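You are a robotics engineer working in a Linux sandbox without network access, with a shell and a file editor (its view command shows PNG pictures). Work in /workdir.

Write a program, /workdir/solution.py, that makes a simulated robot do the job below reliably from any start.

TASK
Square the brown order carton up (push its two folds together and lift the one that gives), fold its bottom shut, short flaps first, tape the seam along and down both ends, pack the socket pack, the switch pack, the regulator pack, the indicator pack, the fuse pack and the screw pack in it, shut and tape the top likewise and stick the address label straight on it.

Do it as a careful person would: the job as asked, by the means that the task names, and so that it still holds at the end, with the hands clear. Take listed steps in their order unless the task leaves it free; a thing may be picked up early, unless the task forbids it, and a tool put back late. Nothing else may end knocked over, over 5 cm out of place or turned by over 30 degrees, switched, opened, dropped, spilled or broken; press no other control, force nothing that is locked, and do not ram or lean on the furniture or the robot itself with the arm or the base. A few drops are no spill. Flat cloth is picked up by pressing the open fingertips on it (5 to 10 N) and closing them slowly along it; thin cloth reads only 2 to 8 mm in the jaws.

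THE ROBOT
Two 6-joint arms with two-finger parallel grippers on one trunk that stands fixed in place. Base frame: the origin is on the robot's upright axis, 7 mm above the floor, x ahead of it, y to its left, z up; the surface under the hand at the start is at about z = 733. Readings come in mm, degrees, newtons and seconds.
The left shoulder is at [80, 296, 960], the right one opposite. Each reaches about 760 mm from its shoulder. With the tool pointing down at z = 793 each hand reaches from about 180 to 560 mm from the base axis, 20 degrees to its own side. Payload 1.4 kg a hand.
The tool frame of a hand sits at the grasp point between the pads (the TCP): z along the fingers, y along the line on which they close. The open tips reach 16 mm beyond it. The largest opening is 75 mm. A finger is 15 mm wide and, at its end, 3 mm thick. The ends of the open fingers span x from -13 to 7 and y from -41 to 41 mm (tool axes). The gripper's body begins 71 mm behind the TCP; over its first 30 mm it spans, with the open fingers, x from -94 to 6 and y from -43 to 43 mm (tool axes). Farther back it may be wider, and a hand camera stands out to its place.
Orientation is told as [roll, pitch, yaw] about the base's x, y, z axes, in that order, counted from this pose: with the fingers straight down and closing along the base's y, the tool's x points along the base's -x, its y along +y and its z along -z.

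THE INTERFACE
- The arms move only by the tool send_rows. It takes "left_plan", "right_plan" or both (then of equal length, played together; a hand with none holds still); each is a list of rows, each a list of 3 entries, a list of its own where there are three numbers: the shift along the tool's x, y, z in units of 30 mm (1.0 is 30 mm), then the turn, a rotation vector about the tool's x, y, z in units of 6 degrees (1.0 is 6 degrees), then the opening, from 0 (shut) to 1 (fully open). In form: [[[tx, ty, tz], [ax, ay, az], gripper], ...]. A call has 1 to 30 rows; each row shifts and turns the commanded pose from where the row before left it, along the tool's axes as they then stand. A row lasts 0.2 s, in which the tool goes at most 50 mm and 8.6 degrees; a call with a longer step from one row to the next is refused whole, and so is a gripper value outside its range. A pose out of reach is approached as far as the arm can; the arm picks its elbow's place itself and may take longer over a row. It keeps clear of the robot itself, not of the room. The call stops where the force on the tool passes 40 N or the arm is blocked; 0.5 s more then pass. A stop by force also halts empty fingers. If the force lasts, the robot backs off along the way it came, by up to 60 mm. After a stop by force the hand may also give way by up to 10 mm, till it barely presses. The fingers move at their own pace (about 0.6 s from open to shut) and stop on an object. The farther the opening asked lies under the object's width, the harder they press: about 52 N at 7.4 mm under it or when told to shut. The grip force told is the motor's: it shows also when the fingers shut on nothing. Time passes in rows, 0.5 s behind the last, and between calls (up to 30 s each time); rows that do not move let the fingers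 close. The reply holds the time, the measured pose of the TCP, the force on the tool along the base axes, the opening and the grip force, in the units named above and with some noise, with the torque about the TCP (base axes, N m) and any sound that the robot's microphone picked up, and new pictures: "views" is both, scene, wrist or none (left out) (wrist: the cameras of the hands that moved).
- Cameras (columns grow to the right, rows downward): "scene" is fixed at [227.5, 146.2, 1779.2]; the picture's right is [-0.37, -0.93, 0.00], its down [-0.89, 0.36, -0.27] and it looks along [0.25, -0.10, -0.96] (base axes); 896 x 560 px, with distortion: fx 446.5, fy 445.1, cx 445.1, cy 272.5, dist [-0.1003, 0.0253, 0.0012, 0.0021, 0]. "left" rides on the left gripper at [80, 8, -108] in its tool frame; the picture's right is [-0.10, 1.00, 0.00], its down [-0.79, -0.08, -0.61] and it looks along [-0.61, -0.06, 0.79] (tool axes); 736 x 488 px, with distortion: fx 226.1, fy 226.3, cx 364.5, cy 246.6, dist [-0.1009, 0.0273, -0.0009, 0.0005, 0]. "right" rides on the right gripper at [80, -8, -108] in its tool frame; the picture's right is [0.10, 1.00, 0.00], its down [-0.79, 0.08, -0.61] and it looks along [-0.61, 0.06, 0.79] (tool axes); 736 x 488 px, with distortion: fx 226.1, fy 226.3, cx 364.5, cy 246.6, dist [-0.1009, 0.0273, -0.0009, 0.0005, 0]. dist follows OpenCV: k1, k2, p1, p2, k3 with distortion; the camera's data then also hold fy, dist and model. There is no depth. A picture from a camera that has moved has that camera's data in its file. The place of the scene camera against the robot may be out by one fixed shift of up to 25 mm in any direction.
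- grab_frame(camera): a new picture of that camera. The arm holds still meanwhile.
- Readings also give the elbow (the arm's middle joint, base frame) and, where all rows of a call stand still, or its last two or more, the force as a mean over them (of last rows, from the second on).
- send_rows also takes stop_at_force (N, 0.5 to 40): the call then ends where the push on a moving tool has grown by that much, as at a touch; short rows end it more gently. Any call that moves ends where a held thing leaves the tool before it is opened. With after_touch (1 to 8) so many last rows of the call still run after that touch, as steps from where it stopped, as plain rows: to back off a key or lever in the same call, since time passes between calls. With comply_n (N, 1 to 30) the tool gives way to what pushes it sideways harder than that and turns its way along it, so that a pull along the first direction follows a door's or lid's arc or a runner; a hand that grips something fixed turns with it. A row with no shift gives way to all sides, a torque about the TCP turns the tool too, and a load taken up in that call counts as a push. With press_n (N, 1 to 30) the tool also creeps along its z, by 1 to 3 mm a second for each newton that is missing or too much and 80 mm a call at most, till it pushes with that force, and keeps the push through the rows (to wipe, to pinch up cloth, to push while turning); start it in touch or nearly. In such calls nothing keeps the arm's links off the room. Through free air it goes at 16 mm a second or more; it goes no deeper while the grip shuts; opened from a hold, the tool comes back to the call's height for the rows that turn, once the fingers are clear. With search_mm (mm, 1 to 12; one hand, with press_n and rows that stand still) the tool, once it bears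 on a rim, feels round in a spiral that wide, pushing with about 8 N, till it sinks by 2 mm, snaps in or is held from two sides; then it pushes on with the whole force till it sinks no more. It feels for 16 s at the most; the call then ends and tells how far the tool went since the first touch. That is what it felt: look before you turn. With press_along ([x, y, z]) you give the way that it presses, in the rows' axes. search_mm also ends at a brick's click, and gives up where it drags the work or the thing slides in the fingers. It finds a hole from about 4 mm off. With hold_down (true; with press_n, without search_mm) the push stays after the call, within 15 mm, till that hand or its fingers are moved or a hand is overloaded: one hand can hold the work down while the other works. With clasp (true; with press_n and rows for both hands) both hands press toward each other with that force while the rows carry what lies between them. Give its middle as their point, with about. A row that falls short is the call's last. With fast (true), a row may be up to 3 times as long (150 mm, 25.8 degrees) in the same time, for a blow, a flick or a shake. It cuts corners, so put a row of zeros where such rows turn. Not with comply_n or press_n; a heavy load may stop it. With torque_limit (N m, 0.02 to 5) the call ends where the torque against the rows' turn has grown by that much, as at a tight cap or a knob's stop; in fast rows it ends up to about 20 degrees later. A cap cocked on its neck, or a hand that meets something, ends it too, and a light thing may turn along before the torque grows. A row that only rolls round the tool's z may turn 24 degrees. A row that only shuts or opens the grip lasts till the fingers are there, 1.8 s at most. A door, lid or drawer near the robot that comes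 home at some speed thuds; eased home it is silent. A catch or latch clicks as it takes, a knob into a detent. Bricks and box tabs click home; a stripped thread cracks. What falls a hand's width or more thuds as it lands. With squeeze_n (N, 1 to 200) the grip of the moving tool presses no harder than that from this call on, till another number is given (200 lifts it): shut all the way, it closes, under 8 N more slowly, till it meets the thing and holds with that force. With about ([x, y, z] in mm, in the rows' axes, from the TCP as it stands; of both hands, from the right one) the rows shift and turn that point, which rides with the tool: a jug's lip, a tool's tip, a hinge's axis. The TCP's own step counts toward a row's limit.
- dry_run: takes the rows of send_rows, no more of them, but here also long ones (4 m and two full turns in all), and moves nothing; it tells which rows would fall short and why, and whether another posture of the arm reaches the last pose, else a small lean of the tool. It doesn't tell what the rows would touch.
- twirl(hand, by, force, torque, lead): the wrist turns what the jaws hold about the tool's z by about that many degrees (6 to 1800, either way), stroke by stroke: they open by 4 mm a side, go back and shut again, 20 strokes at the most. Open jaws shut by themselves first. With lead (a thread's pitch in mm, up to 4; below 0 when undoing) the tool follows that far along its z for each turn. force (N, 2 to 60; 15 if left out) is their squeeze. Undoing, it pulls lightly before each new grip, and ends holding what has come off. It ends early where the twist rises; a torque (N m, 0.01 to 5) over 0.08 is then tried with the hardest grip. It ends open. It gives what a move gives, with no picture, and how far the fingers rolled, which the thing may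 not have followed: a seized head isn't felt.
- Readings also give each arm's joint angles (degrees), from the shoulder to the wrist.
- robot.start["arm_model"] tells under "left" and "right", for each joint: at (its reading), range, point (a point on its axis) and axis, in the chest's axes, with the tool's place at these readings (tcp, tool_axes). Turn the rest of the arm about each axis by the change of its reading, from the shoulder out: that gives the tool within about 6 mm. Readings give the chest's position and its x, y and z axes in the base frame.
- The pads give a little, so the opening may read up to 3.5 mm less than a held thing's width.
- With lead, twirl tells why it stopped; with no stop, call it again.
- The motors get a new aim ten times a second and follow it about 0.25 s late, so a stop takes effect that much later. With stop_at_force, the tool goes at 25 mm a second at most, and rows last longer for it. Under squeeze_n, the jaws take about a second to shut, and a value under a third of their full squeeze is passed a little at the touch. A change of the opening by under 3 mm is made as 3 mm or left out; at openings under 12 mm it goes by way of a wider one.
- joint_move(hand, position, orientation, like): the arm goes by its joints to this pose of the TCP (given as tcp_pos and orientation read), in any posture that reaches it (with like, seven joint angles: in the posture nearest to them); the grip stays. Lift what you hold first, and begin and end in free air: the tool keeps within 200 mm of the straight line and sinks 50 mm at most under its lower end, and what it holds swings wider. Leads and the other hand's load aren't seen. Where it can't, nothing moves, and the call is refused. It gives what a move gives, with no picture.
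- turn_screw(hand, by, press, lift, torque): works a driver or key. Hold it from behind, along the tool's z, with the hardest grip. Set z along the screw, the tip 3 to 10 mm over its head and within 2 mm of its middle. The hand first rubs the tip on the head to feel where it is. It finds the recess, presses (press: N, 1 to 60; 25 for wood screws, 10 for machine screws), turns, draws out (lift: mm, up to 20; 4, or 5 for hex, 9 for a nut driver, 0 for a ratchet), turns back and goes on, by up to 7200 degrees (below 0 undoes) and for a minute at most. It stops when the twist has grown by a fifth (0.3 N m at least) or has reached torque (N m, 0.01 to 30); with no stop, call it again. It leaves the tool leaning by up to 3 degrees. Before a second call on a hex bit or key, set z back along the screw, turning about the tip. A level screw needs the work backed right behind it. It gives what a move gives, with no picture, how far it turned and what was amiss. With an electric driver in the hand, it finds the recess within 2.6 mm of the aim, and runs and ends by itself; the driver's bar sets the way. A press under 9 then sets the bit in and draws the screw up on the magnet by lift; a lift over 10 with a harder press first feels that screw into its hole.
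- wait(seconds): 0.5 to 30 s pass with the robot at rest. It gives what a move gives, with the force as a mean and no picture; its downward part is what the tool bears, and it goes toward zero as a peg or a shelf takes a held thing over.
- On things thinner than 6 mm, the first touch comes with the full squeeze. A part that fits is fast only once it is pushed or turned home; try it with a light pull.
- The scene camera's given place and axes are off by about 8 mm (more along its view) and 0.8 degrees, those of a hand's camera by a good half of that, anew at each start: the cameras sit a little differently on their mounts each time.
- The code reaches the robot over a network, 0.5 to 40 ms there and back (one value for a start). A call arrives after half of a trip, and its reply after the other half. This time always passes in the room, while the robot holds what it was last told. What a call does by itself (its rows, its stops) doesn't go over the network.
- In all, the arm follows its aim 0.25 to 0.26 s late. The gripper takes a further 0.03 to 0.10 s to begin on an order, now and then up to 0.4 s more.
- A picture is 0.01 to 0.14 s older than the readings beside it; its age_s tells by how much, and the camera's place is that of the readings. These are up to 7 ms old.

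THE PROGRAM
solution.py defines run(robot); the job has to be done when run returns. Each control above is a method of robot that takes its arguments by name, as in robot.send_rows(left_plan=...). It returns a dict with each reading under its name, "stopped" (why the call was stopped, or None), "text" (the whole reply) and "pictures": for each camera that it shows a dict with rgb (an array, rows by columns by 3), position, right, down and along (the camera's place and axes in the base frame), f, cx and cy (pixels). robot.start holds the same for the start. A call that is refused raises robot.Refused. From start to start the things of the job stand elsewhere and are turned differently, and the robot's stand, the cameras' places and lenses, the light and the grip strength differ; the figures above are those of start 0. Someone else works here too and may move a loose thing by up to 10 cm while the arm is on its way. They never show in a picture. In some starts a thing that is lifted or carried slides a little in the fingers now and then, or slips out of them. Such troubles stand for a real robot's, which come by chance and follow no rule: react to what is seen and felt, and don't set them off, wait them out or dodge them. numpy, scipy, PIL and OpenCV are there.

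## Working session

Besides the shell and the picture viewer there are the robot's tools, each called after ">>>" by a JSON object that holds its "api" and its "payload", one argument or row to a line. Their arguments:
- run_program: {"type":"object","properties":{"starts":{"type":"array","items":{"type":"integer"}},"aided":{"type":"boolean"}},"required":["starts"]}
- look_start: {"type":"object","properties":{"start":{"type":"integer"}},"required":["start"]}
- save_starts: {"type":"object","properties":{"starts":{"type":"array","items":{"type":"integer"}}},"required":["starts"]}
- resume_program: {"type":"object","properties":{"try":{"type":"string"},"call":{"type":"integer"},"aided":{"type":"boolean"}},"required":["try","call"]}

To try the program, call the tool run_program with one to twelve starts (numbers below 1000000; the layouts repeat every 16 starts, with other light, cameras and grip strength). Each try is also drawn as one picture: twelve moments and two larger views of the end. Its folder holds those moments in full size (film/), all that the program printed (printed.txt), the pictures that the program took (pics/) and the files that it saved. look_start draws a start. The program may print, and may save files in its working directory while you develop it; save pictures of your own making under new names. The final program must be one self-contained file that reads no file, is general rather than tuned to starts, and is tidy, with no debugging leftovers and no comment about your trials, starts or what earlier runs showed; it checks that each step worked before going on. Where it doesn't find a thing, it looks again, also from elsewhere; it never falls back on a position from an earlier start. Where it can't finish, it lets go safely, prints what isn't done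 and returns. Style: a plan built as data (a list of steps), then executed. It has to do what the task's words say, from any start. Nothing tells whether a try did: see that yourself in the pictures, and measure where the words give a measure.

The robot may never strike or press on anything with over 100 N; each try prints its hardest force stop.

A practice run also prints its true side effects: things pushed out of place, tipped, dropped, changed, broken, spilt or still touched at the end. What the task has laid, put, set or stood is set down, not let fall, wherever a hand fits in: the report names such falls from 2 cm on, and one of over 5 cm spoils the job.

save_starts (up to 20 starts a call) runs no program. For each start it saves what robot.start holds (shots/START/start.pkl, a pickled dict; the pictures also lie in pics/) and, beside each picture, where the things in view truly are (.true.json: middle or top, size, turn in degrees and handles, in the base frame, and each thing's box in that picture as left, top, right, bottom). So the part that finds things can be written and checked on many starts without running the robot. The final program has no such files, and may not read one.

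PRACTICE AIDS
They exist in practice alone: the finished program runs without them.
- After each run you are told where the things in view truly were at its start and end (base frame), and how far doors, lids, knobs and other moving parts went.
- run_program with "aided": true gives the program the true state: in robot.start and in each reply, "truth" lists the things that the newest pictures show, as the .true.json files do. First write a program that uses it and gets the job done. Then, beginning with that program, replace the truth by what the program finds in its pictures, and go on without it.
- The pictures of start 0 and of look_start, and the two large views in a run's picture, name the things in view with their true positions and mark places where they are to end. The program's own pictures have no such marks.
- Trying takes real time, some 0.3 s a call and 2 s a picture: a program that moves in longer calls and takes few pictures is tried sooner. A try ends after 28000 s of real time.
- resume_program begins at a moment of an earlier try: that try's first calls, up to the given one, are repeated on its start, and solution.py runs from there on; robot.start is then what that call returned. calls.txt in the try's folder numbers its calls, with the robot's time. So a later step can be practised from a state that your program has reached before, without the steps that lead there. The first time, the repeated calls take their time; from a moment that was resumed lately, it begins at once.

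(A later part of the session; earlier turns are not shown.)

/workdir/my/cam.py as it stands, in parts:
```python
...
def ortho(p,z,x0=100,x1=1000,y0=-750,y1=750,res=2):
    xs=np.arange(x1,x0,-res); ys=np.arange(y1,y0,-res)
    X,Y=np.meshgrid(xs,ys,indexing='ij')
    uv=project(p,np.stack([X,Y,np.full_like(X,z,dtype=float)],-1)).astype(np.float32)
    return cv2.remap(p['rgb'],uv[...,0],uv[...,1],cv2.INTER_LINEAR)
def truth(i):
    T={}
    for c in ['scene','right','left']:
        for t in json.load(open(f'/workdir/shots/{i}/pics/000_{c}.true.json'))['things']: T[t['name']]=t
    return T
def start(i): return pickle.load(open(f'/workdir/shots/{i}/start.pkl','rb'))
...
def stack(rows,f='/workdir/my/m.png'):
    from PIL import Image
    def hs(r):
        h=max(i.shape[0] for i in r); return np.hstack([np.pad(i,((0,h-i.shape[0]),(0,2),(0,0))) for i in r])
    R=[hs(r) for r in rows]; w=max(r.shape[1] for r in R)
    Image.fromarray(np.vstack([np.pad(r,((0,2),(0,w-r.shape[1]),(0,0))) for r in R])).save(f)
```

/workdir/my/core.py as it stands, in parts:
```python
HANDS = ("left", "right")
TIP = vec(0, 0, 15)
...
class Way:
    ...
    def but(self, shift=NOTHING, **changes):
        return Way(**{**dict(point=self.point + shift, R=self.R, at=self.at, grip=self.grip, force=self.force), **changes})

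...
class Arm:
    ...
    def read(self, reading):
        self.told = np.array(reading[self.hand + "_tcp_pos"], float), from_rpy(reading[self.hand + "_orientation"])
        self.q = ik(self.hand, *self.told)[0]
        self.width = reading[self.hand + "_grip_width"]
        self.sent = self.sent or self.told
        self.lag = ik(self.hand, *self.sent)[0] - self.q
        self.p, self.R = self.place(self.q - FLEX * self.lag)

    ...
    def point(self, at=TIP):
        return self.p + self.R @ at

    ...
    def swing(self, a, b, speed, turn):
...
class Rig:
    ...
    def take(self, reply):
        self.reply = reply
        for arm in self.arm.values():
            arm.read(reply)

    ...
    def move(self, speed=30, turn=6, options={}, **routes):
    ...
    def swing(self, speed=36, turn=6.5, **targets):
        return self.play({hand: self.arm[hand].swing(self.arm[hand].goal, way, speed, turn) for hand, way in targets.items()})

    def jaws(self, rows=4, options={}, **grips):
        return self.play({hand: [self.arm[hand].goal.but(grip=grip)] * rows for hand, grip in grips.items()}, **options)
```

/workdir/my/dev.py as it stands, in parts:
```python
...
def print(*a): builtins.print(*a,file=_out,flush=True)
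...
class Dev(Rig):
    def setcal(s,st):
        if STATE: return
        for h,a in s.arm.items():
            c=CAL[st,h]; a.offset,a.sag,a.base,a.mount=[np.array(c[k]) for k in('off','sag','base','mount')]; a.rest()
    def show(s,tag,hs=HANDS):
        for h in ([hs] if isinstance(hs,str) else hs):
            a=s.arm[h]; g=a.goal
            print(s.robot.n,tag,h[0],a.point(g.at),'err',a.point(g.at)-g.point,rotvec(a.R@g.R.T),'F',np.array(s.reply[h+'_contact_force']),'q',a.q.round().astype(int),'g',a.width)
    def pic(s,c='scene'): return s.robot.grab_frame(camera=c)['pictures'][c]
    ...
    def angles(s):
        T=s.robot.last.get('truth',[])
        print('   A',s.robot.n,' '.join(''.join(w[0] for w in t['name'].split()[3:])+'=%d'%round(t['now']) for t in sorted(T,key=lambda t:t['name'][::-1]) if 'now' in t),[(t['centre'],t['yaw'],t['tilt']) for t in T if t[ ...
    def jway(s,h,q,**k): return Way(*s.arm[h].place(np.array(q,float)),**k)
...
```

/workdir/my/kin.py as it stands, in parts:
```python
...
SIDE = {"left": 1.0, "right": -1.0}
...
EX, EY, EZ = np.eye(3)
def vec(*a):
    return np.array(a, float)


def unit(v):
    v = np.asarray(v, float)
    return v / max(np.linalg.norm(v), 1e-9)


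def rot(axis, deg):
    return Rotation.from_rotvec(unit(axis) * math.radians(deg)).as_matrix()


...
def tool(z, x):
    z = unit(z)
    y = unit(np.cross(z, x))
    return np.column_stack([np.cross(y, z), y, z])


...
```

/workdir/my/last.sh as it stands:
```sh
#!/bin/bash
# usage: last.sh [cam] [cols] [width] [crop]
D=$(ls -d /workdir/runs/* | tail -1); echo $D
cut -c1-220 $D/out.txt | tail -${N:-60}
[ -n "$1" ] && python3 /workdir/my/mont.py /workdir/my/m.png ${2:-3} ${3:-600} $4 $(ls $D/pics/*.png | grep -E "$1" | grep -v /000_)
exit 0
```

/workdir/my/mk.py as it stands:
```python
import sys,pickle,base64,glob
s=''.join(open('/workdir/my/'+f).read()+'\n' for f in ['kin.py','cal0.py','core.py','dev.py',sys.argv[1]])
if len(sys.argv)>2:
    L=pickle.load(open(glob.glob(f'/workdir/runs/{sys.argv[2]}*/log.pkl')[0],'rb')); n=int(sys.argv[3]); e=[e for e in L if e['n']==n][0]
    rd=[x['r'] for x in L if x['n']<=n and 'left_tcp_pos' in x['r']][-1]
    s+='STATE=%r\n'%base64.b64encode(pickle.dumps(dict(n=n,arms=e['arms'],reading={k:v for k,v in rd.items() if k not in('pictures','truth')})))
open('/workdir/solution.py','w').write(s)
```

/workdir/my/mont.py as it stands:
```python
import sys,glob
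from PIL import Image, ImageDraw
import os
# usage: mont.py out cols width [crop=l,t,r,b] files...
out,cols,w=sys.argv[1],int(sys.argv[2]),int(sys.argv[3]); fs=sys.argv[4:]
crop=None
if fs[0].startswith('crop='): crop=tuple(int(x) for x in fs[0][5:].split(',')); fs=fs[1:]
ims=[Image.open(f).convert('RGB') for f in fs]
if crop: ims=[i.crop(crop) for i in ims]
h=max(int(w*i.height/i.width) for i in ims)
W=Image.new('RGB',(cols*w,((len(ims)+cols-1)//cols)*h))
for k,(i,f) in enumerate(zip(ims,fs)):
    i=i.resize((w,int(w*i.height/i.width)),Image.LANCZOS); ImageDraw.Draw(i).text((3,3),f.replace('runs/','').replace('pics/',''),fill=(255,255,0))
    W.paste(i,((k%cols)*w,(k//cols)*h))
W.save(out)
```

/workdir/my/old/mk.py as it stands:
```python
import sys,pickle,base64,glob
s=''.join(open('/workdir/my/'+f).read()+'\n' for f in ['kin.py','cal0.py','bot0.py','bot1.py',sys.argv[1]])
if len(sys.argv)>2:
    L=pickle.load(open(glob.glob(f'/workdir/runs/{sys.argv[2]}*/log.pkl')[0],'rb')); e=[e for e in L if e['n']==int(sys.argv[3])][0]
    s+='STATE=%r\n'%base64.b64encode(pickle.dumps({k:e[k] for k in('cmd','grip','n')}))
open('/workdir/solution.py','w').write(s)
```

```bash
/workdir/my/last.sh scene 2 700 crop=200,100,700,450
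```

```text
/workdir/runs/010_start10
   A 14 bw=168 lw=12 bbf=0 lbf=0 rbf=0 fbf=0 ltf=0 [([488.0, 73.0, 742.0], -89.0, 3)]
   A 15 bw=168 lw=12 bbf=0 lbf=0 rbf=0 fbf=0 ltf=0 [([488.0, 73.0, 742.0], -89.0, 3)]
   A 16 bw=168 lw=12 bbf=0 lbf=0 rbf=0 fbf=0 ltf=0 [([488.0, 73.0, 743.0], -89.0, 3)]
   A 17 bw=168 lw=12 bbf=0 lbf=0 rbf=0 fbf=0 ltf=0 [([488.0, 73.0, 743.0], -89.0, 3)]
   A 18 bw=160 lw=20 bbf=0 lbf=0 rbf=0 fbf=0 ltf=0 [([488.0, 73.0, 736.0], -89.0, 0)]
   A 19 bw=160 lw=20 bbf=0 lbf=0 rbf=0 fbf=0 ltf=0 [([488.0, 73.0, 736.0], -89.0, 0)]
   A 20 bw=160 lw=20 bbf=0 lbf=0 rbf=0 fbf=0 ltf=0 [([488.0, 73.0, 736.0], -89.0, 0)]
   A 21 bw=159 lw=21 bbf=0 lbf=0 rbf=0 fbf=0 ltf=0 [([488.0, 73.0, 736.0], -89.0, 0)]
22 30 l [484.8 182.6 738.8] err [-0.2  0.7  4.8] [-0.5  0.2  0.4] F [-0.9  7.4  5.9] q [ 1 52 93 22 54 11] g 0.0
22 30 r [ 490.5 -173.1  807.7] err [-6.8 -4.3 -7.3] [-0.8  1.9  0.6] F [-1.6 -9.1 -0.3] q [11 38 94 40 91 95] g 38.1
   A 22 bw=153 lw=27 bbf=0 lbf=0 rbf=0 fbf=0 ltf=0 [([488.0, 72.0, 736.0], -89.0, 0)]
23 45 l [487.3 182.5 739.4] err [2.3 0.5 5.4] [-0.5 -0.4  0.5] F [-0.5  7.4  4.8] q [ 1 52 93 21 54 11] g 0.0
23 45 r [ 490.4 -152.4  840.2] err [-6.1 -7.5 -5.8] [-1.9  1.6  0.5] F [ 0.1 -8.   2.2] q [14 36 89 47 93 98] g 38.1
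   A 23 bw=139 lw=41 bbf=0 lbf=0 rbf=0 fbf=0 ltf=0 [([488.0, 72.0, 736.0], -89.0, 0)]
24 60 l [487.2 182.5 739.3] err [2.2 0.6 5.3] [-0.5 -0.3  0.5] F [-1.9  4.7  5. ] q [ 1 52 93 21 54 11] g 0.0
24 60 r [ 491.6 -119.6  869.7] err [-3.8 -5.7 -0.2] [-1.4  0.6  0.5] F [-3.6 -6.8  4.2] q [ 18  35  83  53  94 102] g 38.1
   A 24 bw=122 lw=58 bbf=0 lbf=0 rbf=0 fbf=0 ltf=0 [([500.0, 71.0, 737.0], -92.0, 0)]
25 75 l [487.3 182.6 739.5] err [2.3 0.7 5.5] [-0.6 -0.3  0.6] F [0.5 6.1 5.8] q [ 1 52 93 21 54 11] g 0.0
25 75 r [493.2 -72.5 886.5] err [-1.   5.2  1.6] [ 0.4 -0.3  0.6] F [-2.5 -3.6  1.5] q [ 23  37  76  57  94 107] g 38.1
   A 25 bw=101 lw=79 bbf=0 lbf=0 rbf=0 fbf=0 ltf=0 [([500.0, 71.0, 737.0], -92.0, 0)]
26 90 l [487.3 182.5 739.6] err [2.3 0.6 5.6] [-0.6 -0.3  0.6] F [1.5 6.1 5.9] q [ 1 52 93 21 54 11] g 0.0
26 90 r [491.3 -30.  889.7] err [-1.5  8.9 -0.3] [1.  0.1 1. ] F [-4.4 -3.4 -0.2] q [ 28  42  68  61  94 112] g 38.1
   A 26 bw=85 lw=95 bbf=0 lbf=0 rbf=0 fbf=0 ltf=0 [([498.0, 70.0, 738.0], -93.0, 1)]
27 100 l [487.4 182.4 739.6] err [2.3 0.4 5.6] [-0.6 -0.4  0.6] F [1.1 7.5 5.5] q [ 1 52 93 21 54 11] g 0.0
27 100 r [489.5 -11.5 887.6] err [-2.3  1.4 -0.2] [0.3 0.3 0.9] F [-4.6 -4.9  1.3] q [ 30  44  64  63  95 114] g 38.1
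   A 27 bw=77 lw=103 bbf=0 lbf=0 rbf=0 fbf=0 ltf=0 [([496.0, 70.0, 738.0], -93.0, 1)]
29 off l [487.6 182.9 739.5] err [2.6 0.9 5.5] [-0.8 -0.3  0.8] F [-0.1  3.5  6.7] q [ 1 52 93 21 54 11] g 0.0
29 off r [ 491.1 -104.1  878.7] err [-3.9 -3.2 -5.3] [-0.2  1.3  0.1] F [2.3 0.  0.7] q [ 20  36  80  56  93 104] g 38.1
   A 29 bw=114 lw=66 lbf=0 rbf=0 fbf=0 ltf=0 rtf=0 [([498.0, 70.0, 737.0], -93.0, 1)]
   A 31 bw=114 lw=66 bbf=0 lbf=0 rbf=0 fbf=0 ltf=0 [([498.0, 70.0, 737.0], -93.0, 1)]
```

```bash
cd /workdir/my; cat > e7.py <<'E'
def main(b):
    O=vec(489,69,734); C=rot(EZ,-88); X,Y,Z=C.T
    W=lambda *a:O+C@vec(*a)
    RL=tool(C@vec(.6,.15,-.8),-Y); RR=tool(C@vec(0,.25,-1),-X); E=(6,0,10)
    L=lambda x,z,f=0:Way(W(x,0,z),RL,TIP,0,f*X-EZ*(1+.2*f)*(z<1))
    Rr=lambda x,z,f=0:Way(W(x,0,z),RR,E,.5,-f*unit(W(x,0,z)-W(-110,0,0)))
    b.move(8,right=Rr(200,140,0)); b.show('off','right'); b.angles()
    b.move(8,right=Rr(240,110,0)); b.show('off','right'); b.angles()
    b.move(8,right=Rr(280,110,0)); b.show('off','right'); b.angles()
    b.jaws(20,left=0); b.pic(); b.angles()
    b.move(8,left=L(-135,20,0)); b.pic(); b.angles()
E
python3 mk.py e7.py 010 31; cat ../runs/010*/calls.txt | tail -3
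```

```text
29 45.7 s send_rows
30 50.2 s send_rows
31 50.2 s grab_frame
```

>>> {"api": "resume_program", "payload": {
  "try": "010_start10",
  "call": 31,
  "aided": true
}}

```text
start 10: the program ran to its end; ended at 61 s after 7 calls; force stops 0; side effects: none; picture: runs/011_start10/film.png
truly, at the start (base frame, mm): brown order carton middle [489.0, 69.0, 736.0], turned -88.0 degrees; socket pack middle [602.0, 272.0, 756.0], turned 158.0 degrees; brown order carton inside top [442.0, 67.0, 813.0], turned -88.0 degrees; switch pack middle [410.0, 289.0, 756.0], turned -162.0 degrees; regulator pack middle [705.0, 265.0, 755.0], turned -99.0 degrees; indicator pack middle [496.0, 355.0, 748.0], turned 168.0 degrees; fuse pack middle [696.0, 123.0, 750.0], turned -18.0 degrees; screw pack middle [704.0, 338.0, 749.0], turned 59.0 degrees; address label middle [525.0, -463.0, 810.0], turned -125.0 degrees; brown order carton back bottom flap middle [404.0, -84.0, 745.0], turned to 0.0 degrees (shut 90.0, open 0.0); brown order carton front bottom flap middle [397.0, 65.0, 736.0], turned to 0.0 degrees (shut 90.0, open 0.0); brown order carton right bottom flap middle [409.0, -119.0, 739.0], turned to -0.0 degrees (shut 90.0, open 0.0); brown order carton left bottom flap middle [400.0, 101.0, 743.0], turned to 0.0 degrees (shut 90.0, open 0.0); brown order carton back wall middle [495.0, -81.0, 745.0], turned to 178.0 degrees (shut 90.0, open 0.0); brown order carton left wall middle [487.0, 104.0, 743.0], turned to 2.0 degrees (shut 90.0, open 0.0); brown order carton back top flap middle [586.0, -77.0, 745.0], turned to 0.0 degrees (shut 90.0, open 0.0)
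truly, at the end (base frame, mm): brown order carton middle [498.0, 70.0, 736.0], turned -92.0 degrees; socket pack middle [602.0, 272.0, 756.0], turned 158.0 degrees; brown order carton inside top [451.0, 72.0, 813.0], turned -92.0 degrees; switch pack middle [410.0, 289.0, 756.0], turned -162.0 degrees; regulator pack middle [705.0, 265.0, 755.0], turned -99.0 degrees; indicator pack middle [496.0, 355.0, 748.0], turned 168.0 degrees; fuse pack middle [696.0, 123.0, 750.0], turned -18.0 degrees; screw pack middle [704.0, 338.0, 749.0], turned 59.0 degrees; address label middle [525.0, -463.0, 810.0], turned -125.0 degrees; brown order carton left wall middle [500.0, 128.0, 792.0], turned to 44.7 degrees (shut 90.0, open 0.0); brown order carton left bottom flap middle [413.0, 132.0, 792.0], turned to -0.0 degrees (shut 90.0, open 0.0); brown order carton right wall middle [491.0, -94.0, 790.0], turned to 44.7 degrees (shut 90.0, open 0.0); brown order carton left top flap middle [588.0, 125.0, 792.0], turned to -0.0 degrees (shut 90.0, open 0.0); brown order carton front bottom flap middle [407.0, 74.0, 736.0], turned to 0.0 degrees (shut 90.0, open 0.0); brown order carton right top flap middle [579.0, -98.0, 789.0], turned to -0.0 degrees (shut 90.0, open 0.0); red tape gun middle [588.0, -283.0, 763.0], turned 2.0 degrees
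truly, parts that move: brown order carton back bottom flap turns from 90 (shut) to 0 (open) degrees: 0 at the start, 0 to 0 on the way, -0 at the end; brown order carton front bottom flap turns from 90 (shut) to 0 (open) degrees: 0 at the start, 0 to 0 on the way, 0 at the end; brown order carton right bottom flap turns from 90 (shut) to 0 (open) degrees: -0 at the start, -0 to -0 on the way, -0 at the end; brown order carton left bottom flap turns from 90 (shut) to 0 (open) degrees: 0 at the start, 0 to 0 on the way, -0 at the end; brown order carton back wall turns from 90 (shut) to 0 (open) degrees: 178 at the start, 76.8 to 178 on the way, 135.3 at the end; brown order carton left wall turns from 90 (shut) to 0 (open) degrees: 2 at the start, 2 to 103.2 on the way, 44.7 at the end; brown order carton back top flap turns from 90 (shut) to 0 (open) degrees: 0 at the start, 0 to 0 on the way, -0 at the end; brown order carton left top flap turns from 90 (shut) to 0 (open) degrees: -0 at the start, -0 to -0 on the way, -0 at the end
```

```bash
/workdir/my/last.sh scene 2 700 crop=200,100,700,450
```

```text
/workdir/runs/011_start10
32 off r [ 495.5 -132.2  870.3] err [-0.5 -1.3 -3.7] [-0.3  0.5 -0.1] F [3.4 1.3 0.1] q [ 16  35  84  52  93 101] g 38.1
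   A 32 bw=128 lw=52 lbf=0 rbf=0 fbf=0 btf=0 ltf=0 [([498.0, 70.0, 736.0], -92.0, 0)]
33 off r [ 497.1 -172.4  844.3] err [-0.3 -1.6  0.3] [ 0.2 -0.   0.2] F [0.7 0.4 0.6] q [10 34 91 45 91 95] g 38.1
   A 33 bw=135 lw=45 lbf=0 rbf=0 fbf=0 btf=0 ltf=0 [([498.0, 70.0, 736.0], -92.0, 0)]
34 off r [ 497.1 -210.9  842.7] err [-1.7 -0.1 -1.3] [0.1 0.3 0. ] F [-0.1  0.4 -0.5] q [ 5 33 93 44 90 90] g 38.1
   A 34 lw=45 lbf=0 rbf=0 fbf=0 ltf=0 ftf=1 [([498.0, 70.0, 736.0], -92.0, 0)]
   A 36 lw=45 lbf=0 rbf=0 fbf=0 ltf=0 ftf=1 [([498.0, 70.0, 736.0], -92.0, 0)]
   A 38 bw=135 lw=45 lbf=0 rbf=0 fbf=0 ltf=0 [([498.0, 70.0, 736.0], -92.0, 0)]
```

```bash
cd /workdir/my; cat > e7.py <<'E'
def main(b):
    O=vec(489,69,734); C=rot(EZ,-88); X,Y,Z=C.T
    W=lambda *a:O+C@vec(*a)
    RL=tool(C@vec(.6,.15,-.8),-Y); RR=tool(C@vec(0,.25,-1),-X); E=(6,0,10)
    L=lambda x,z,f=0:Way(W(x,0,z),RL,TIP,0,f*X-EZ*(1+.2*f)*(z<1))
    Rr=lambda x,z,f=0:Way(W(x,0,z),RR,E,.5,-f*unit(W(x,0,z)-W(-110,0,0)))
    A=lambda a,f=0:Rr(112+150*math.cos(math.radians(a)),2+150*math.sin(math.radians(a)),f)
    for i in range(2): b.take(b.robot.wait(seconds=30))
    b.angles()
    for a in (95,85,75,65,55,45,35):
        b.move(8,right=A(a)); b.show(a,'right'); b.angles()
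    b.move(8,right=Rr(280,110,0)); b.pic(); b.angles()
    a0=b.robot.T['brown order carton left wall']['now']
    b.move(8,right=A(a0).but(X*30))
    for a in (a0,65,75,85,95,105,115):
        if a>=a0: b.move(8,right=A(a)); b.show(a,'right'); b.angles()
E
python3 mk.py e7.py 010 28
```

```text
(no output)
```

>>> {"api": "resume_program", "payload": {
  "try": "010_start10",
  "call": 28,
  "aided": true
}}

```text
start 10: the program ran to its end; ended at 126 s after 19 calls; force stops 0; side effects: do carton right is still touched; do carton left is still touched; picture: runs/012_start10/film.png
truly, at the start (base frame, mm): brown order carton middle [489.0, 69.0, 736.0], turned -88.0 degrees; socket pack middle [602.0, 272.0, 756.0], turned 158.0 degrees; brown order carton inside top [442.0, 67.0, 813.0], turned -88.0 degrees; switch pack middle [410.0, 289.0, 756.0], turned -162.0 degrees; regulator pack middle [705.0, 265.0, 755.0], turned -99.0 degrees; indicator pack middle [496.0, 355.0, 748.0], turned 168.0 degrees; fuse pack middle [696.0, 123.0, 750.0], turned -18.0 degrees; screw pack middle [704.0, 338.0, 749.0], turned 59.0 degrees; address label middle [525.0, -463.0, 810.0], turned -125.0 degrees; brown order carton back bottom flap middle [404.0, -84.0, 745.0], turned to 0.0 degrees (shut 90.0, open 0.0); brown order carton front bottom flap middle [397.0, 65.0, 736.0], turned to 0.0 degrees (shut 90.0, open 0.0); brown order carton right bottom flap middle [409.0, -119.0, 739.0], turned to -0.0 degrees (shut 90.0, open 0.0); brown order carton left bottom flap middle [400.0, 101.0, 743.0], turned to 0.0 degrees (shut 90.0, open 0.0); brown order carton back wall middle [495.0, -81.0, 745.0], turned to 178.0 degrees (shut 90.0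, open 0.0); brown order carton left wall middle [487.0, 104.0, 743.0], turned to 2.0 degrees (shut 90.0, open 0.0); brown order carton back top flap middle [586.0, -77.0, 745.0], turned to 0.0 degrees (shut 90.0, open 0.0)
truly, at the end (base frame, mm): brown order carton middle [502.0, 69.0, 738.0], turned -90.0 degrees; socket pack middle [602.0, 272.0, 756.0], turned 158.0 degrees; brown order carton inside top [456.0, 68.0, 815.0], turned -90.0 degrees; switch pack middle [410.0, 289.0, 756.0], turned -162.0 degrees; regulator pack middle [705.0, 265.0, 755.0], turned -99.0 degrees; indicator pack middle [496.0, 355.0, 748.0], turned 168.0 degrees; fuse pack middle [696.0, 123.0, 750.0], turned -18.0 degrees; screw pack middle [704.0, 338.0, 749.0], turned 59.0 degrees; address label middle [525.0, -463.0, 810.0], turned -125.0 degrees; brown order carton right wall middle [502.0, -25.0, 812.0], turned to 104.4 degrees (shut 90.0, open 0.0); brown order carton left wall middle [504.0, 198.0, 813.0], turned to 104.4 degrees (shut 90.0, open 0.0); brown order carton left bottom flap middle [416.0, 199.0, 814.0], turned to -0.0 degrees (shut 90.0, open 0.0); brown order carton right bottom flap middle [414.0, -25.0, 813.0], turned to -0.0 degrees (shut 90.0, open 0.0); brown order carton right top flap middle [589.0, -26.0, 811.0], turned to -0.0 degrees (shut 90.0, open 0.0); brown order carton left top flap middle [591.0, 198.0, 813.0], turned to -0.0 degrees (shut 90.0, open 0.0); brown order carton back wall middle [504.0, 105.0, 887.0], turned to 75.6 degrees (shut 90.0, open 0.0)
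truly, parts that move: brown order carton back bottom flap turns from 90 (shut) to 0 (open) degrees: 0 at the start, 0 to 0 on the way, 0 at the end; brown order carton front bottom flap turns from 90 (shut) to 0 (open) degrees: 0 at the start, 0 to 0 on the way, 0 at the end; brown order carton right bottom flap turns from 90 (shut) to 0 (open) degrees: -0 at the start, -0 to -0 on the way, -0 at the end; brown order carton left bottom flap turns from 90 (shut) to 0 (open) degrees: 0 at the start, 0 to 0 on the way, -0 at the end; brown order carton back wall turns from 90 (shut) to 0 (open) degrees: 178 at the start, 75.6 to 178 on the way, 75.6 at the end; brown order carton left wall turns from 90 (shut) to 0 (open) degrees: 2 at the start, 2 to 104.4 on the way, 104.4 at the end; brown order carton back top flap turns from 90 (shut) to 0 (open) degrees: 0 at the start, 0 to 0 on the way, -0 at the end; brown order carton left top flap turns from 90 (shut) to 0 (open) degrees: -0 at the start, -0 to -0 on the way, -0 at the end
```

```bash
/workdir/my/last.sh
```

```text
/workdir/runs/012_start10
   A 30 bw=77 lw=103 lbf=0 rbf=0 fbf=0 ltf=0 rtf=0 [([497.0, 70.0, 738.0], -93.0, 1)]
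31 95 r [494.3 -25.8 889.1] err [1.8 4.  3.7] [ 0.7 -0.5  0.2] F [2.2 1.1 2.6] q [ 28  42  67  61  95 113] g 38.1
   A 31 bw=82 lw=98 lbf=0 rbf=0 fbf=0 ltf=0 rtf=0 [([496.0, 70.0, 738.0], -93.0, 1)]
32 85 r [493.2 -55.1 890.3] err [-0.2  0.9  4.8] [0.2 0.1 0.1] F [1.3 0.6 3.2] q [ 25  39  72  60  94 110] g 38.1
   A 32 bw=93 lw=87 lbf=0 rbf=0 fbf=0 ltf=0 rtf=0 [([496.0, 70.0, 738.0], -93.0, 1)]
33 75 r [494.1 -82.4 885.2] err [-0.1 -0.7  4.3] [ 0.2 -0.1  0. ] F [2.8 0.  1.9] q [ 22  37  78  56  94 107] g 38.1
   A 33 bw=105 lw=75 lbf=0 rbf=0 fbf=0 ltf=0 rtf=0 [([498.0, 70.0, 737.0], -92.0, 1)]
34 65 r [ 495.2 -109.5  874.8] err [ 0.1 -3.2  2.8] [-0.5  0.1 -0. ] F [3.  0.5 2. ] q [ 19  36  82  54  94 104] g 38.1
   A 34 bw=116 lw=64 lbf=0 rbf=0 fbf=0 ltf=0 rtf=0 [([499.0, 71.0, 737.0], -92.0, 1)]
35 55 r [ 495.8 -131.8  860.8] err [-0.1 -2.8  1.9] [-0.8  0.1 -0.3] F [ 2.1  0.3 -0.2] q [ 16  35  86  50  93 101] g 38.1
   A 35 bw=126 lw=54 lbf=0 rbf=0 fbf=0 ltf=0 rtf=0 [([500.0, 71.0, 736.0], -91.0, 0)]
36 45 r [ 494.5 -149.4  843.4] err [-2.1 -0.5  1.3] [-0.3 -0.2 -0. ] F [1.5 0.2 1. ] q [14 35 91 45 92 99] g 38.1
   A 36 bw=134 lw=46 lbf=0 rbf=0 fbf=0 ltf=0 rtf=0 [([500.0, 71.0, 736.0], -91.0, 0)]
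37 35 r [ 496.3 -165.7  823.7] err [-0.9 -0.   1.6] [-0.3 -0.2 -0.1] F [ 0.3 -0.4  1. ] q [12 36 93 41 92 97] g 38.1
   A 37 bw=134 lw=46 lbf=0 rbf=0 fbf=0 ltf=0 rtf=0 [([500.0, 71.0, 736.0], -91.0, 0)]
   A 39 lw=46 lbf=0 rbf=0 fbf=0 ltf=0 ftf=1 [([500.0, 71.0, 736.0], -91.0, 0)]
41 46.0 r [ 495.5 -148.9  845.4] err [-1.  -1.8  1.5] [-0.  -0.1  0.1] F [-3.  -2.3  0.5] q [14 35 90 45 92 99] g 38.1
   A 41 bw=134 lw=46 bbf=0 lbf=0 rbf=0 fbf=0 ltf=0 [([500.0, 71.0, 736.0], -91.0, 0)]
42 65 r [ 496.6 -111.4  873. ] err [ 1.4 -5.1  1.1] [-0.5 -0.2 -0.4] F [-2.6 -3.  -0.8] q [ 19  36  82  53  94 104] g 38.1
   A 42 bw=118 lw=62 bbf=0 lbf=0 rbf=0 fbf=0 ltf=0 [([500.0, 71.0, 737.0], -91.0, 0)]
43 75 r [496.5 -87.  884. ] err [ 2.3 -5.3  3.1] [-0.8 -0.4 -0.7] F [-3.6 -2.8  0. ] q [ 22  37  77  57  95 107] g 38.1
   A 43 bw=107 lw=73 bbf=0 lbf=0 rbf=0 fbf=0 ltf=0 [([500.0, 70.0, 737.0], -91.0, 0)]
44 85 r [496.4 -60.5 889.4] err [ 3.  -4.5  3.9] [-0.6 -0.3 -0.7] F [-2.4 -2.1  0.5] q [ 25  39  72  60  95 110] g 38.1
   A 44 bw=96 lw=84 bbf=0 lbf=0 rbf=0 fbf=0 ltf=0 [([500.0, 70.0, 737.0], -91.0, 0)]
45 95 r [496.7 -34.8 889.8] err [ 4.3 -5.   4.4] [-1.  -0.7 -0.5] F [-1.9 -2.6 -0.4] q [ 28  42  67  62  96 113] g 38.1
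   A 45 bw=86 lw=94 bbf=0 lbf=0 rbf=0 fbf=0 ltf=0 [([500.0, 70.0, 737.0], -91.0, 1)]
46 105 r [493.8 -13.2 880.2] err [ 2.3 -9.1 -0.7] [-1.4  0.2 -0.4] F [-2.8 -3.   0.2] q [ 30  46  62  64  97 115] g 38.1
   A 46 bw=77 lw=103 bbf=0 lbf=0 rbf=0 fbf=0 ltf=0 [([500.0, 70.0, 738.0], -91.0, 1)]
47 115 r [491.2 -14.6 867.9] err [  0.5 -35.   -4.1] [-6.4  1.  -0.4] F [-3.  -8.   0.9] q [ 32  50  57  68 100 116] g 38.1
   A 47 bw=76 lw=104 bbf=0 lbf=0 rbf=0 fbf=0 ltf=0 [([502.0, 69.0, 738.0], -90.0, 1)]
```

```bash
cd /workdir/my; cat > lay.py <<'E'
from cam import *
from kin import *
from PIL import Image
S={'socket':(50,62),'switch':(50,62),'regulator':(50,60),'indicator':(48,60),'fuse':(48,60),'screw':(40,55)}
ims=[]
for i in range(16):
    T=truth(i); st=start(i); c=T['brown order carton']; z=c['centre'][2]-2
    im=ortho(st['pictures']['scene'],z,100,950,-650,700,3).copy()
    px=lambda P:np.array([[(700-p[1])/3,(950-p[0])/3] for p in P]).round().astype(np.int32)
    def box(t,x0,x1,y0,y1,col):
        R=rot(EZ,t['yaw']); cv2.polylines(im,[px([vec(*t['centre'])+R@vec(x,y,0) for x,y in((x0,y0),(x1,y0),(x1,y1),(x0,y1))])],True,col,1)
    box(c,-110,260,-128,128,(255,255,0)); box(c,-110,-105,-128,-53,(255,0,0))
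    for k,s in S.items():
        if k+' pack' in T: box(T[k+' pack'],-s[0]/2,s[0]/2,-s[1]/2,s[1]/2,(0,255,255))
    for x in (200,400,600,800):
        for y in(-600,-400,-200,0,200,400,600): cv2.drawMarker(im,tuple(int(v) for v in px([(x,y)])[0]),(255,0,255),0,7 if y else 13)
    cv2.putText(im,str(i),(2,16),0,.6,(0,255,0),2); ims.append(im)
stack([ims[i:i+4] for i in range(0,16,4)])
E
python3 lay.py
```

```text
Traceback (most recent call last):
  File "/workdir/my/lay.py", line 7, in <module>
    T=truth(i); st=start(i); c=T['brown order carton']; z=c['centre'][2]-2
                               ~^^^^^^^^^^^^^^^^^^^^^^
KeyError: 'brown order carton'
```

View /workdir/my/m.png

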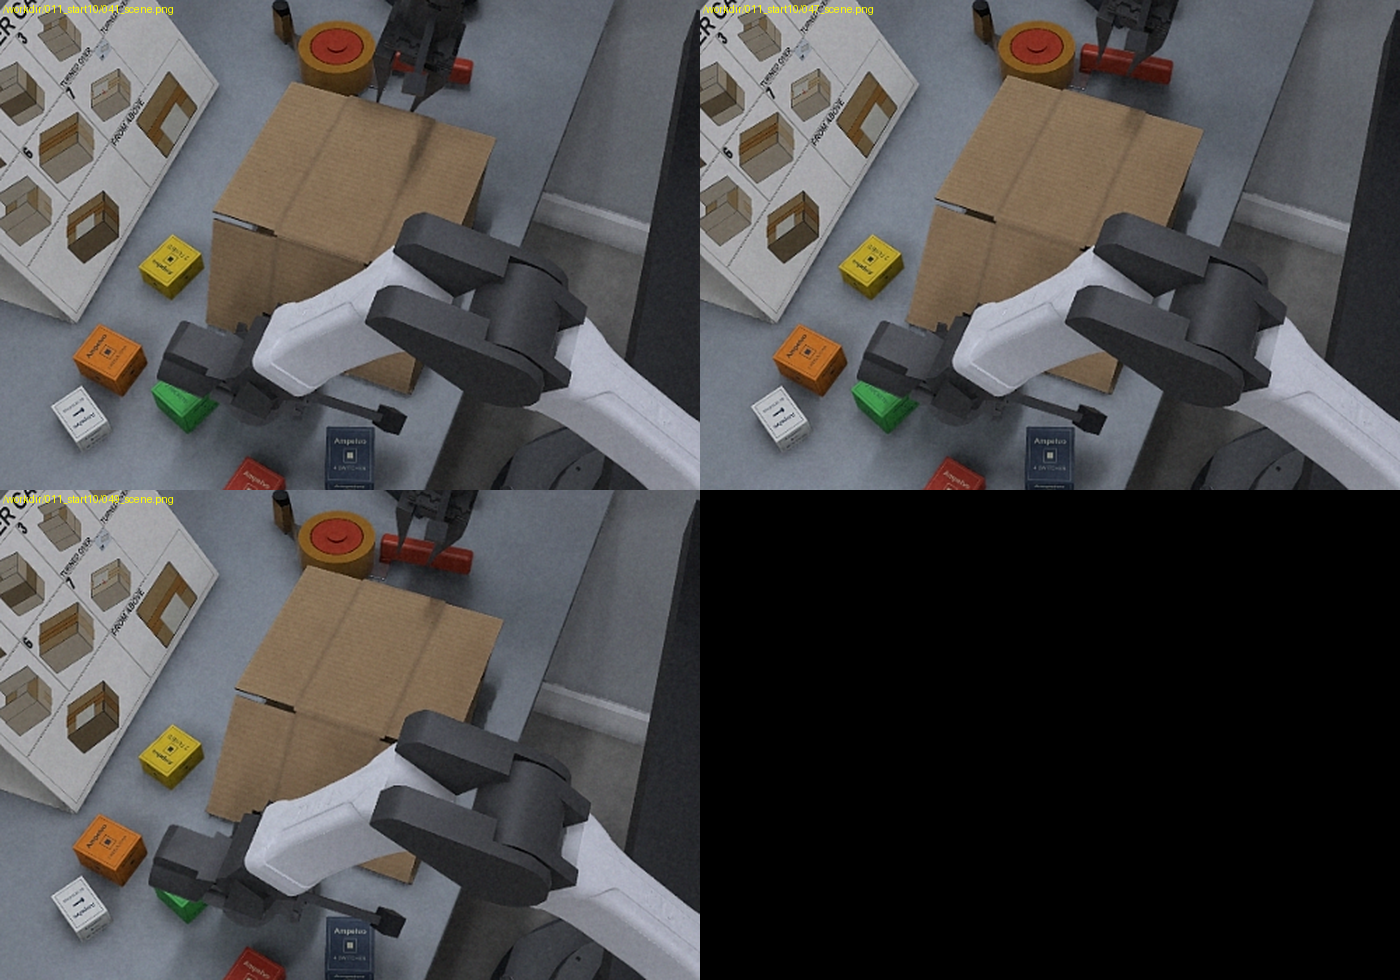

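```bash
cd /workdir/my; python3 - <<'E'
s=open('lay.py').read()
s=s.replace("c=T['brown order carton']; z=c['centre'][2]-2","c=T.get('brown order carton'); z=c['centre'][2]-2 if c else 740")
s=s.replace("    box(c,-110,260","    if c: box(c,-110,260")
open('lay.py','w').write(s)
E
python3 lay.py
```

```text
(no output)
```

View /workdir/my/m.png

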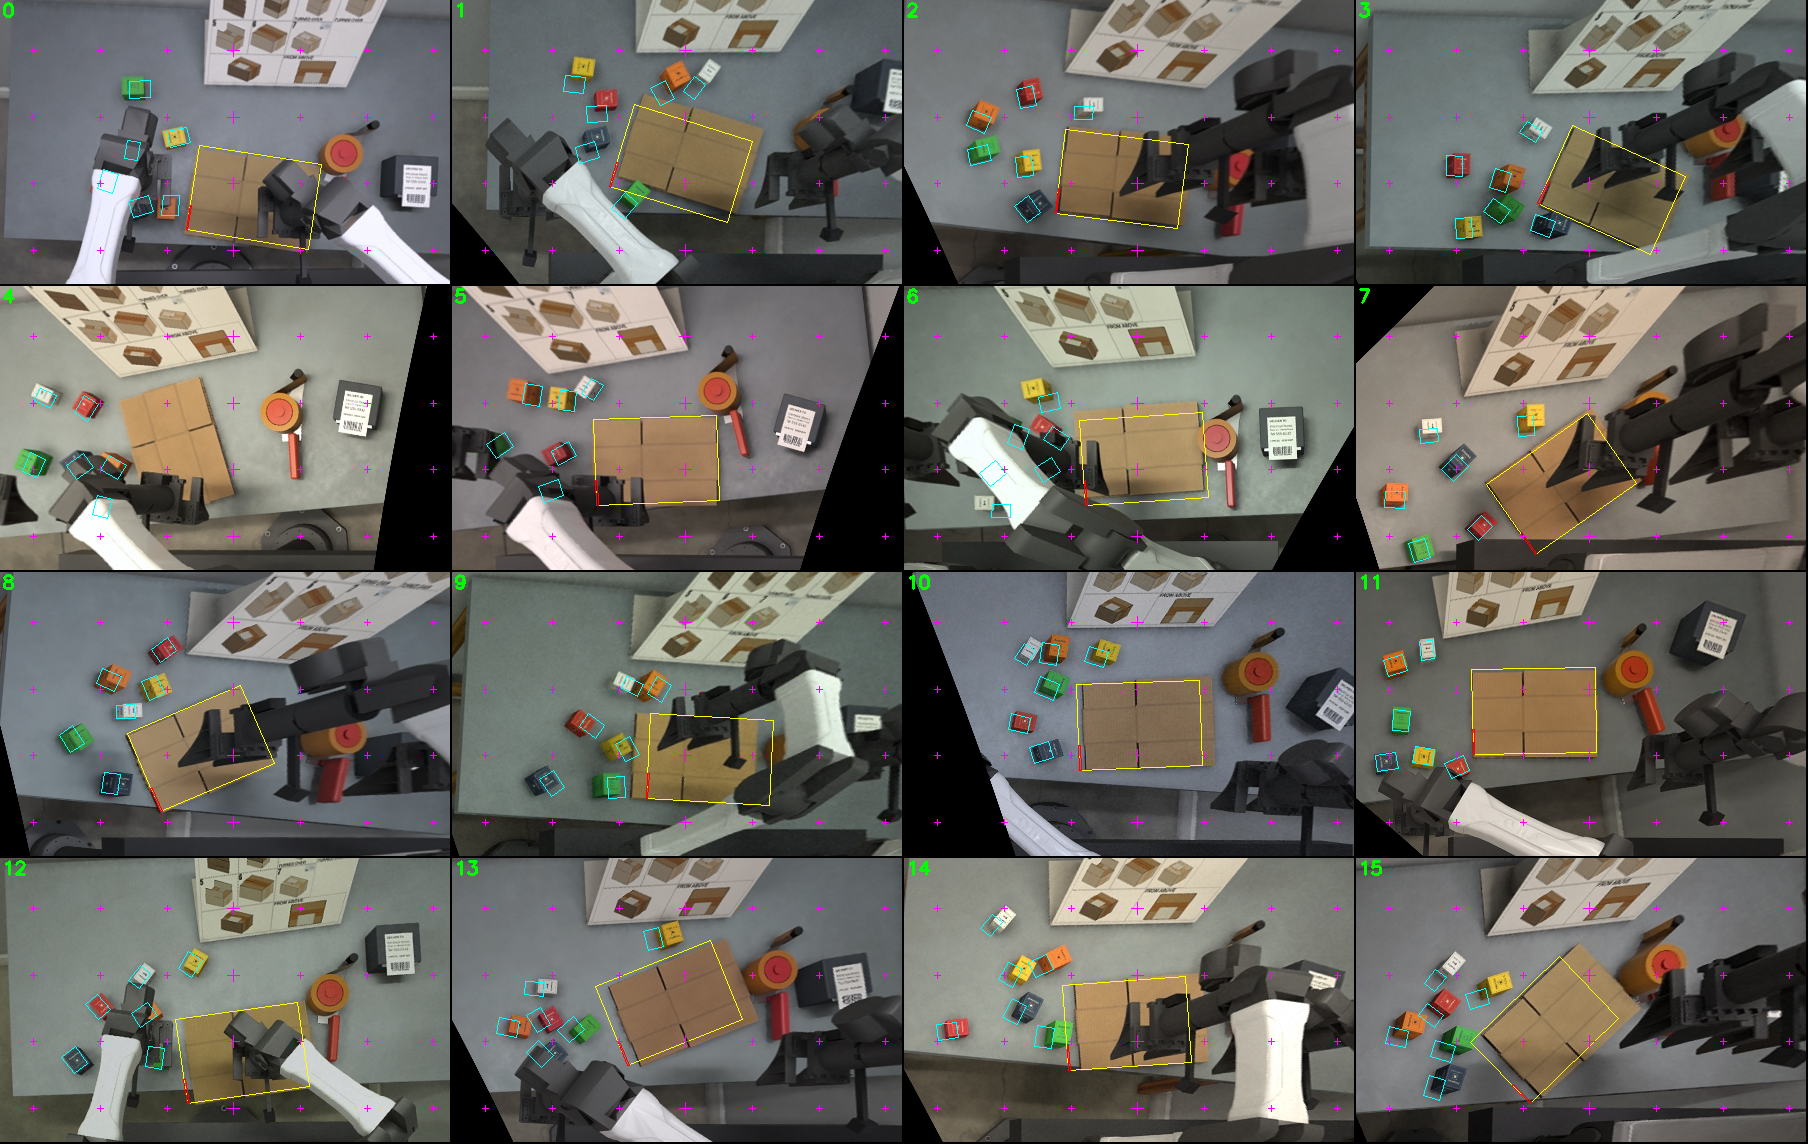

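```bash
cd /workdir/my; cat > e8.py <<'E'
def carton(b):
    b.pic(); t=b.robot.T['brown order carton']; return vec(*t['centre'])-2*EZ,rot(EZ,t['yaw'])
def cs(a): return math.cos(math.radians(a)),math.sin(math.radians(a))
def clasp_way(hand,M,C,f=0,gap=0,beta=38,up=28,t=35):
    s=SIDE[hand]; X,Y,Z=C.T; c,n=cs(t); e=Y*c-Z*n; cb,sb=cs(beta)
    return Way(M-s*(113.5+gap)*X+up*Z,tool(s*X*cb+e*sb,-e),(5,0,15),1,s*f*X)
def main(b):
    b.setcal({489:10}.get(int(b.robot.T['brown order carton']['centre'][0]),2 if b.robot.T['brown order carton']['yaw']<-92 else 5))
    b.swing(left=b.jway('left',[-10,0,90,60,90,0]),right=b.jway('right',[-10,0,90,60,90,0]))
    O,C=carton(b); W=lambda *a:O+C@vec(*a); b.angles()
    def D(O,C,z,f): return dict(left=Way(O+C@vec(-70,0,z+8),tool(C@vec(.1,.25,-1),-C[:,1]),TIP,.4,-f*EZ),right=Way(O+C@vec(150,0,z+12),tool(C@vec(-.1,.25,-1),-C[:,1]),TIP,.4,-f*EZ))
    b.swing(**D(O,C,70,0)); b.move(15,**D(O,C,0,0)); b.move(**D(O,C,0,5)); b.show('press'); b.angles()
    O2=O+vec(0,20,0); C2=rot(EZ,-90)
    b.move(8,2,**D(O2,C2,0,5)); b.move(**D(O2,C2,0,0)); b.move(**D(O2,C2,100,0))
    O,C=carton(b); b.angles(); print('want',O2); X,Y,Z=C.T
    RR=tool(C@vec(0,.25,-1),-X); E=(6,0,10)
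    L=lambda x,z,f=0,lean=10:Way(W(x,0,z),rot(Y,-lean)@tool(C@vec(0,.2,-1),-Y),TIP,0,f*X-EZ*(1+.1*f)*(z<3))
    Rr=lambda x,z,f=0,x0=-110:Way(W(x,0,z),RR,E,.6,-f*unit(W(x,0,z)-W(x0,0,0)))
    b.move(left=L(-125,80),right=Rr(272,80))
    b.move(20,left=L(-125,2),right=Rr(272,8)); b.show('down')
    b.move(5,left=L(-113,2,4),right=Rr(260,9,4))
    b.move(8,right=Rr(252,75,4)); b.angles()
    span=lambda:np.linalg.norm(b.arm['left'].point()-b.arm['right'].point(E))
    for f in range(12,37,3):
        b.move(5,left=L(-113,2,f),right=Rr(252,75,f)); print(f,round(span(),1),b.robot.T['brown order carton left wall']['now'])
        if b.robot.T['brown order carton left wall']['now']>10: break
    for a in (35,50,65,80,97):
        c,s=cs(a); f=min(8,2.5/s); dx=(a-35)*.9
        b.move(8,left=L(-113+dx,2,f,10+(a-35)*.45),right=Rr(112+dx+150*c,150*s-2-(a-35)*.15,f,dx-110)); b.angles()
    b.show(a); b.pic()
    M=W(dx,0,78.5)
    b.move(8,left=L(-113+dx,2,0,38),right=Rr(113+dx,125))
    b.move(8,4,right=clasp_way('right',M,C)); b.angles(); b.show('r')
    b.move(left=[L(-135+dx,60,0,38),clasp_way('left',M,C,gap=20)]); b.angles()
    b.move(5,left=clasp_way('left',M,C)); b.angles(); b.pic()
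    K=lambda M,a,f=6,gap=0:{h:clasp_way(h,M,rot(-X,a)@C,f,gap) for h in HANDS}
    b.move(**K(M,0)); b.angles(); b.show('clasp')
    b.move(10,**K(M+EZ*90,0)); b.angles(); b.pic()
    for a in(30,60,90): b.move(10,4,**K(M+EZ*90,a)); b.angles()
    b.show('turned'); b.pic()
    b.move(6,**K(M+EZ*48,90)); b.angles(); b.move(**K(M+EZ*48,90,0)); b.move(6,**K(M+EZ*48,90,0,30)); b.pic(); b.angles()
E
python3 mk.py e8.py; cat > last.sh <<'E'
#!/bin/bash
# usage: last.sh [cam] [cols] [width] [crop]
P=$(ls /workdir/runs | tail -1 | cut -d_ -f1)
for D in /workdir/runs/${P}_start${S:-*}; do echo $D; cut -c1-${W:-200} $D/out.txt | tail -${N:-60}; grep -A12 Traceback $D/printed.txt | tail -8; done
[ -n "$1" ] && python3 /workdir/my/mont.py /workdir/my/m.png ${2:-3} ${3:-600} $4 $(ls /workdir/runs/${P}_start${S:-*}/pics/*.png | grep -E "$1" | grep -v /000_)
exit 0
E
```

```text
(no output)
```

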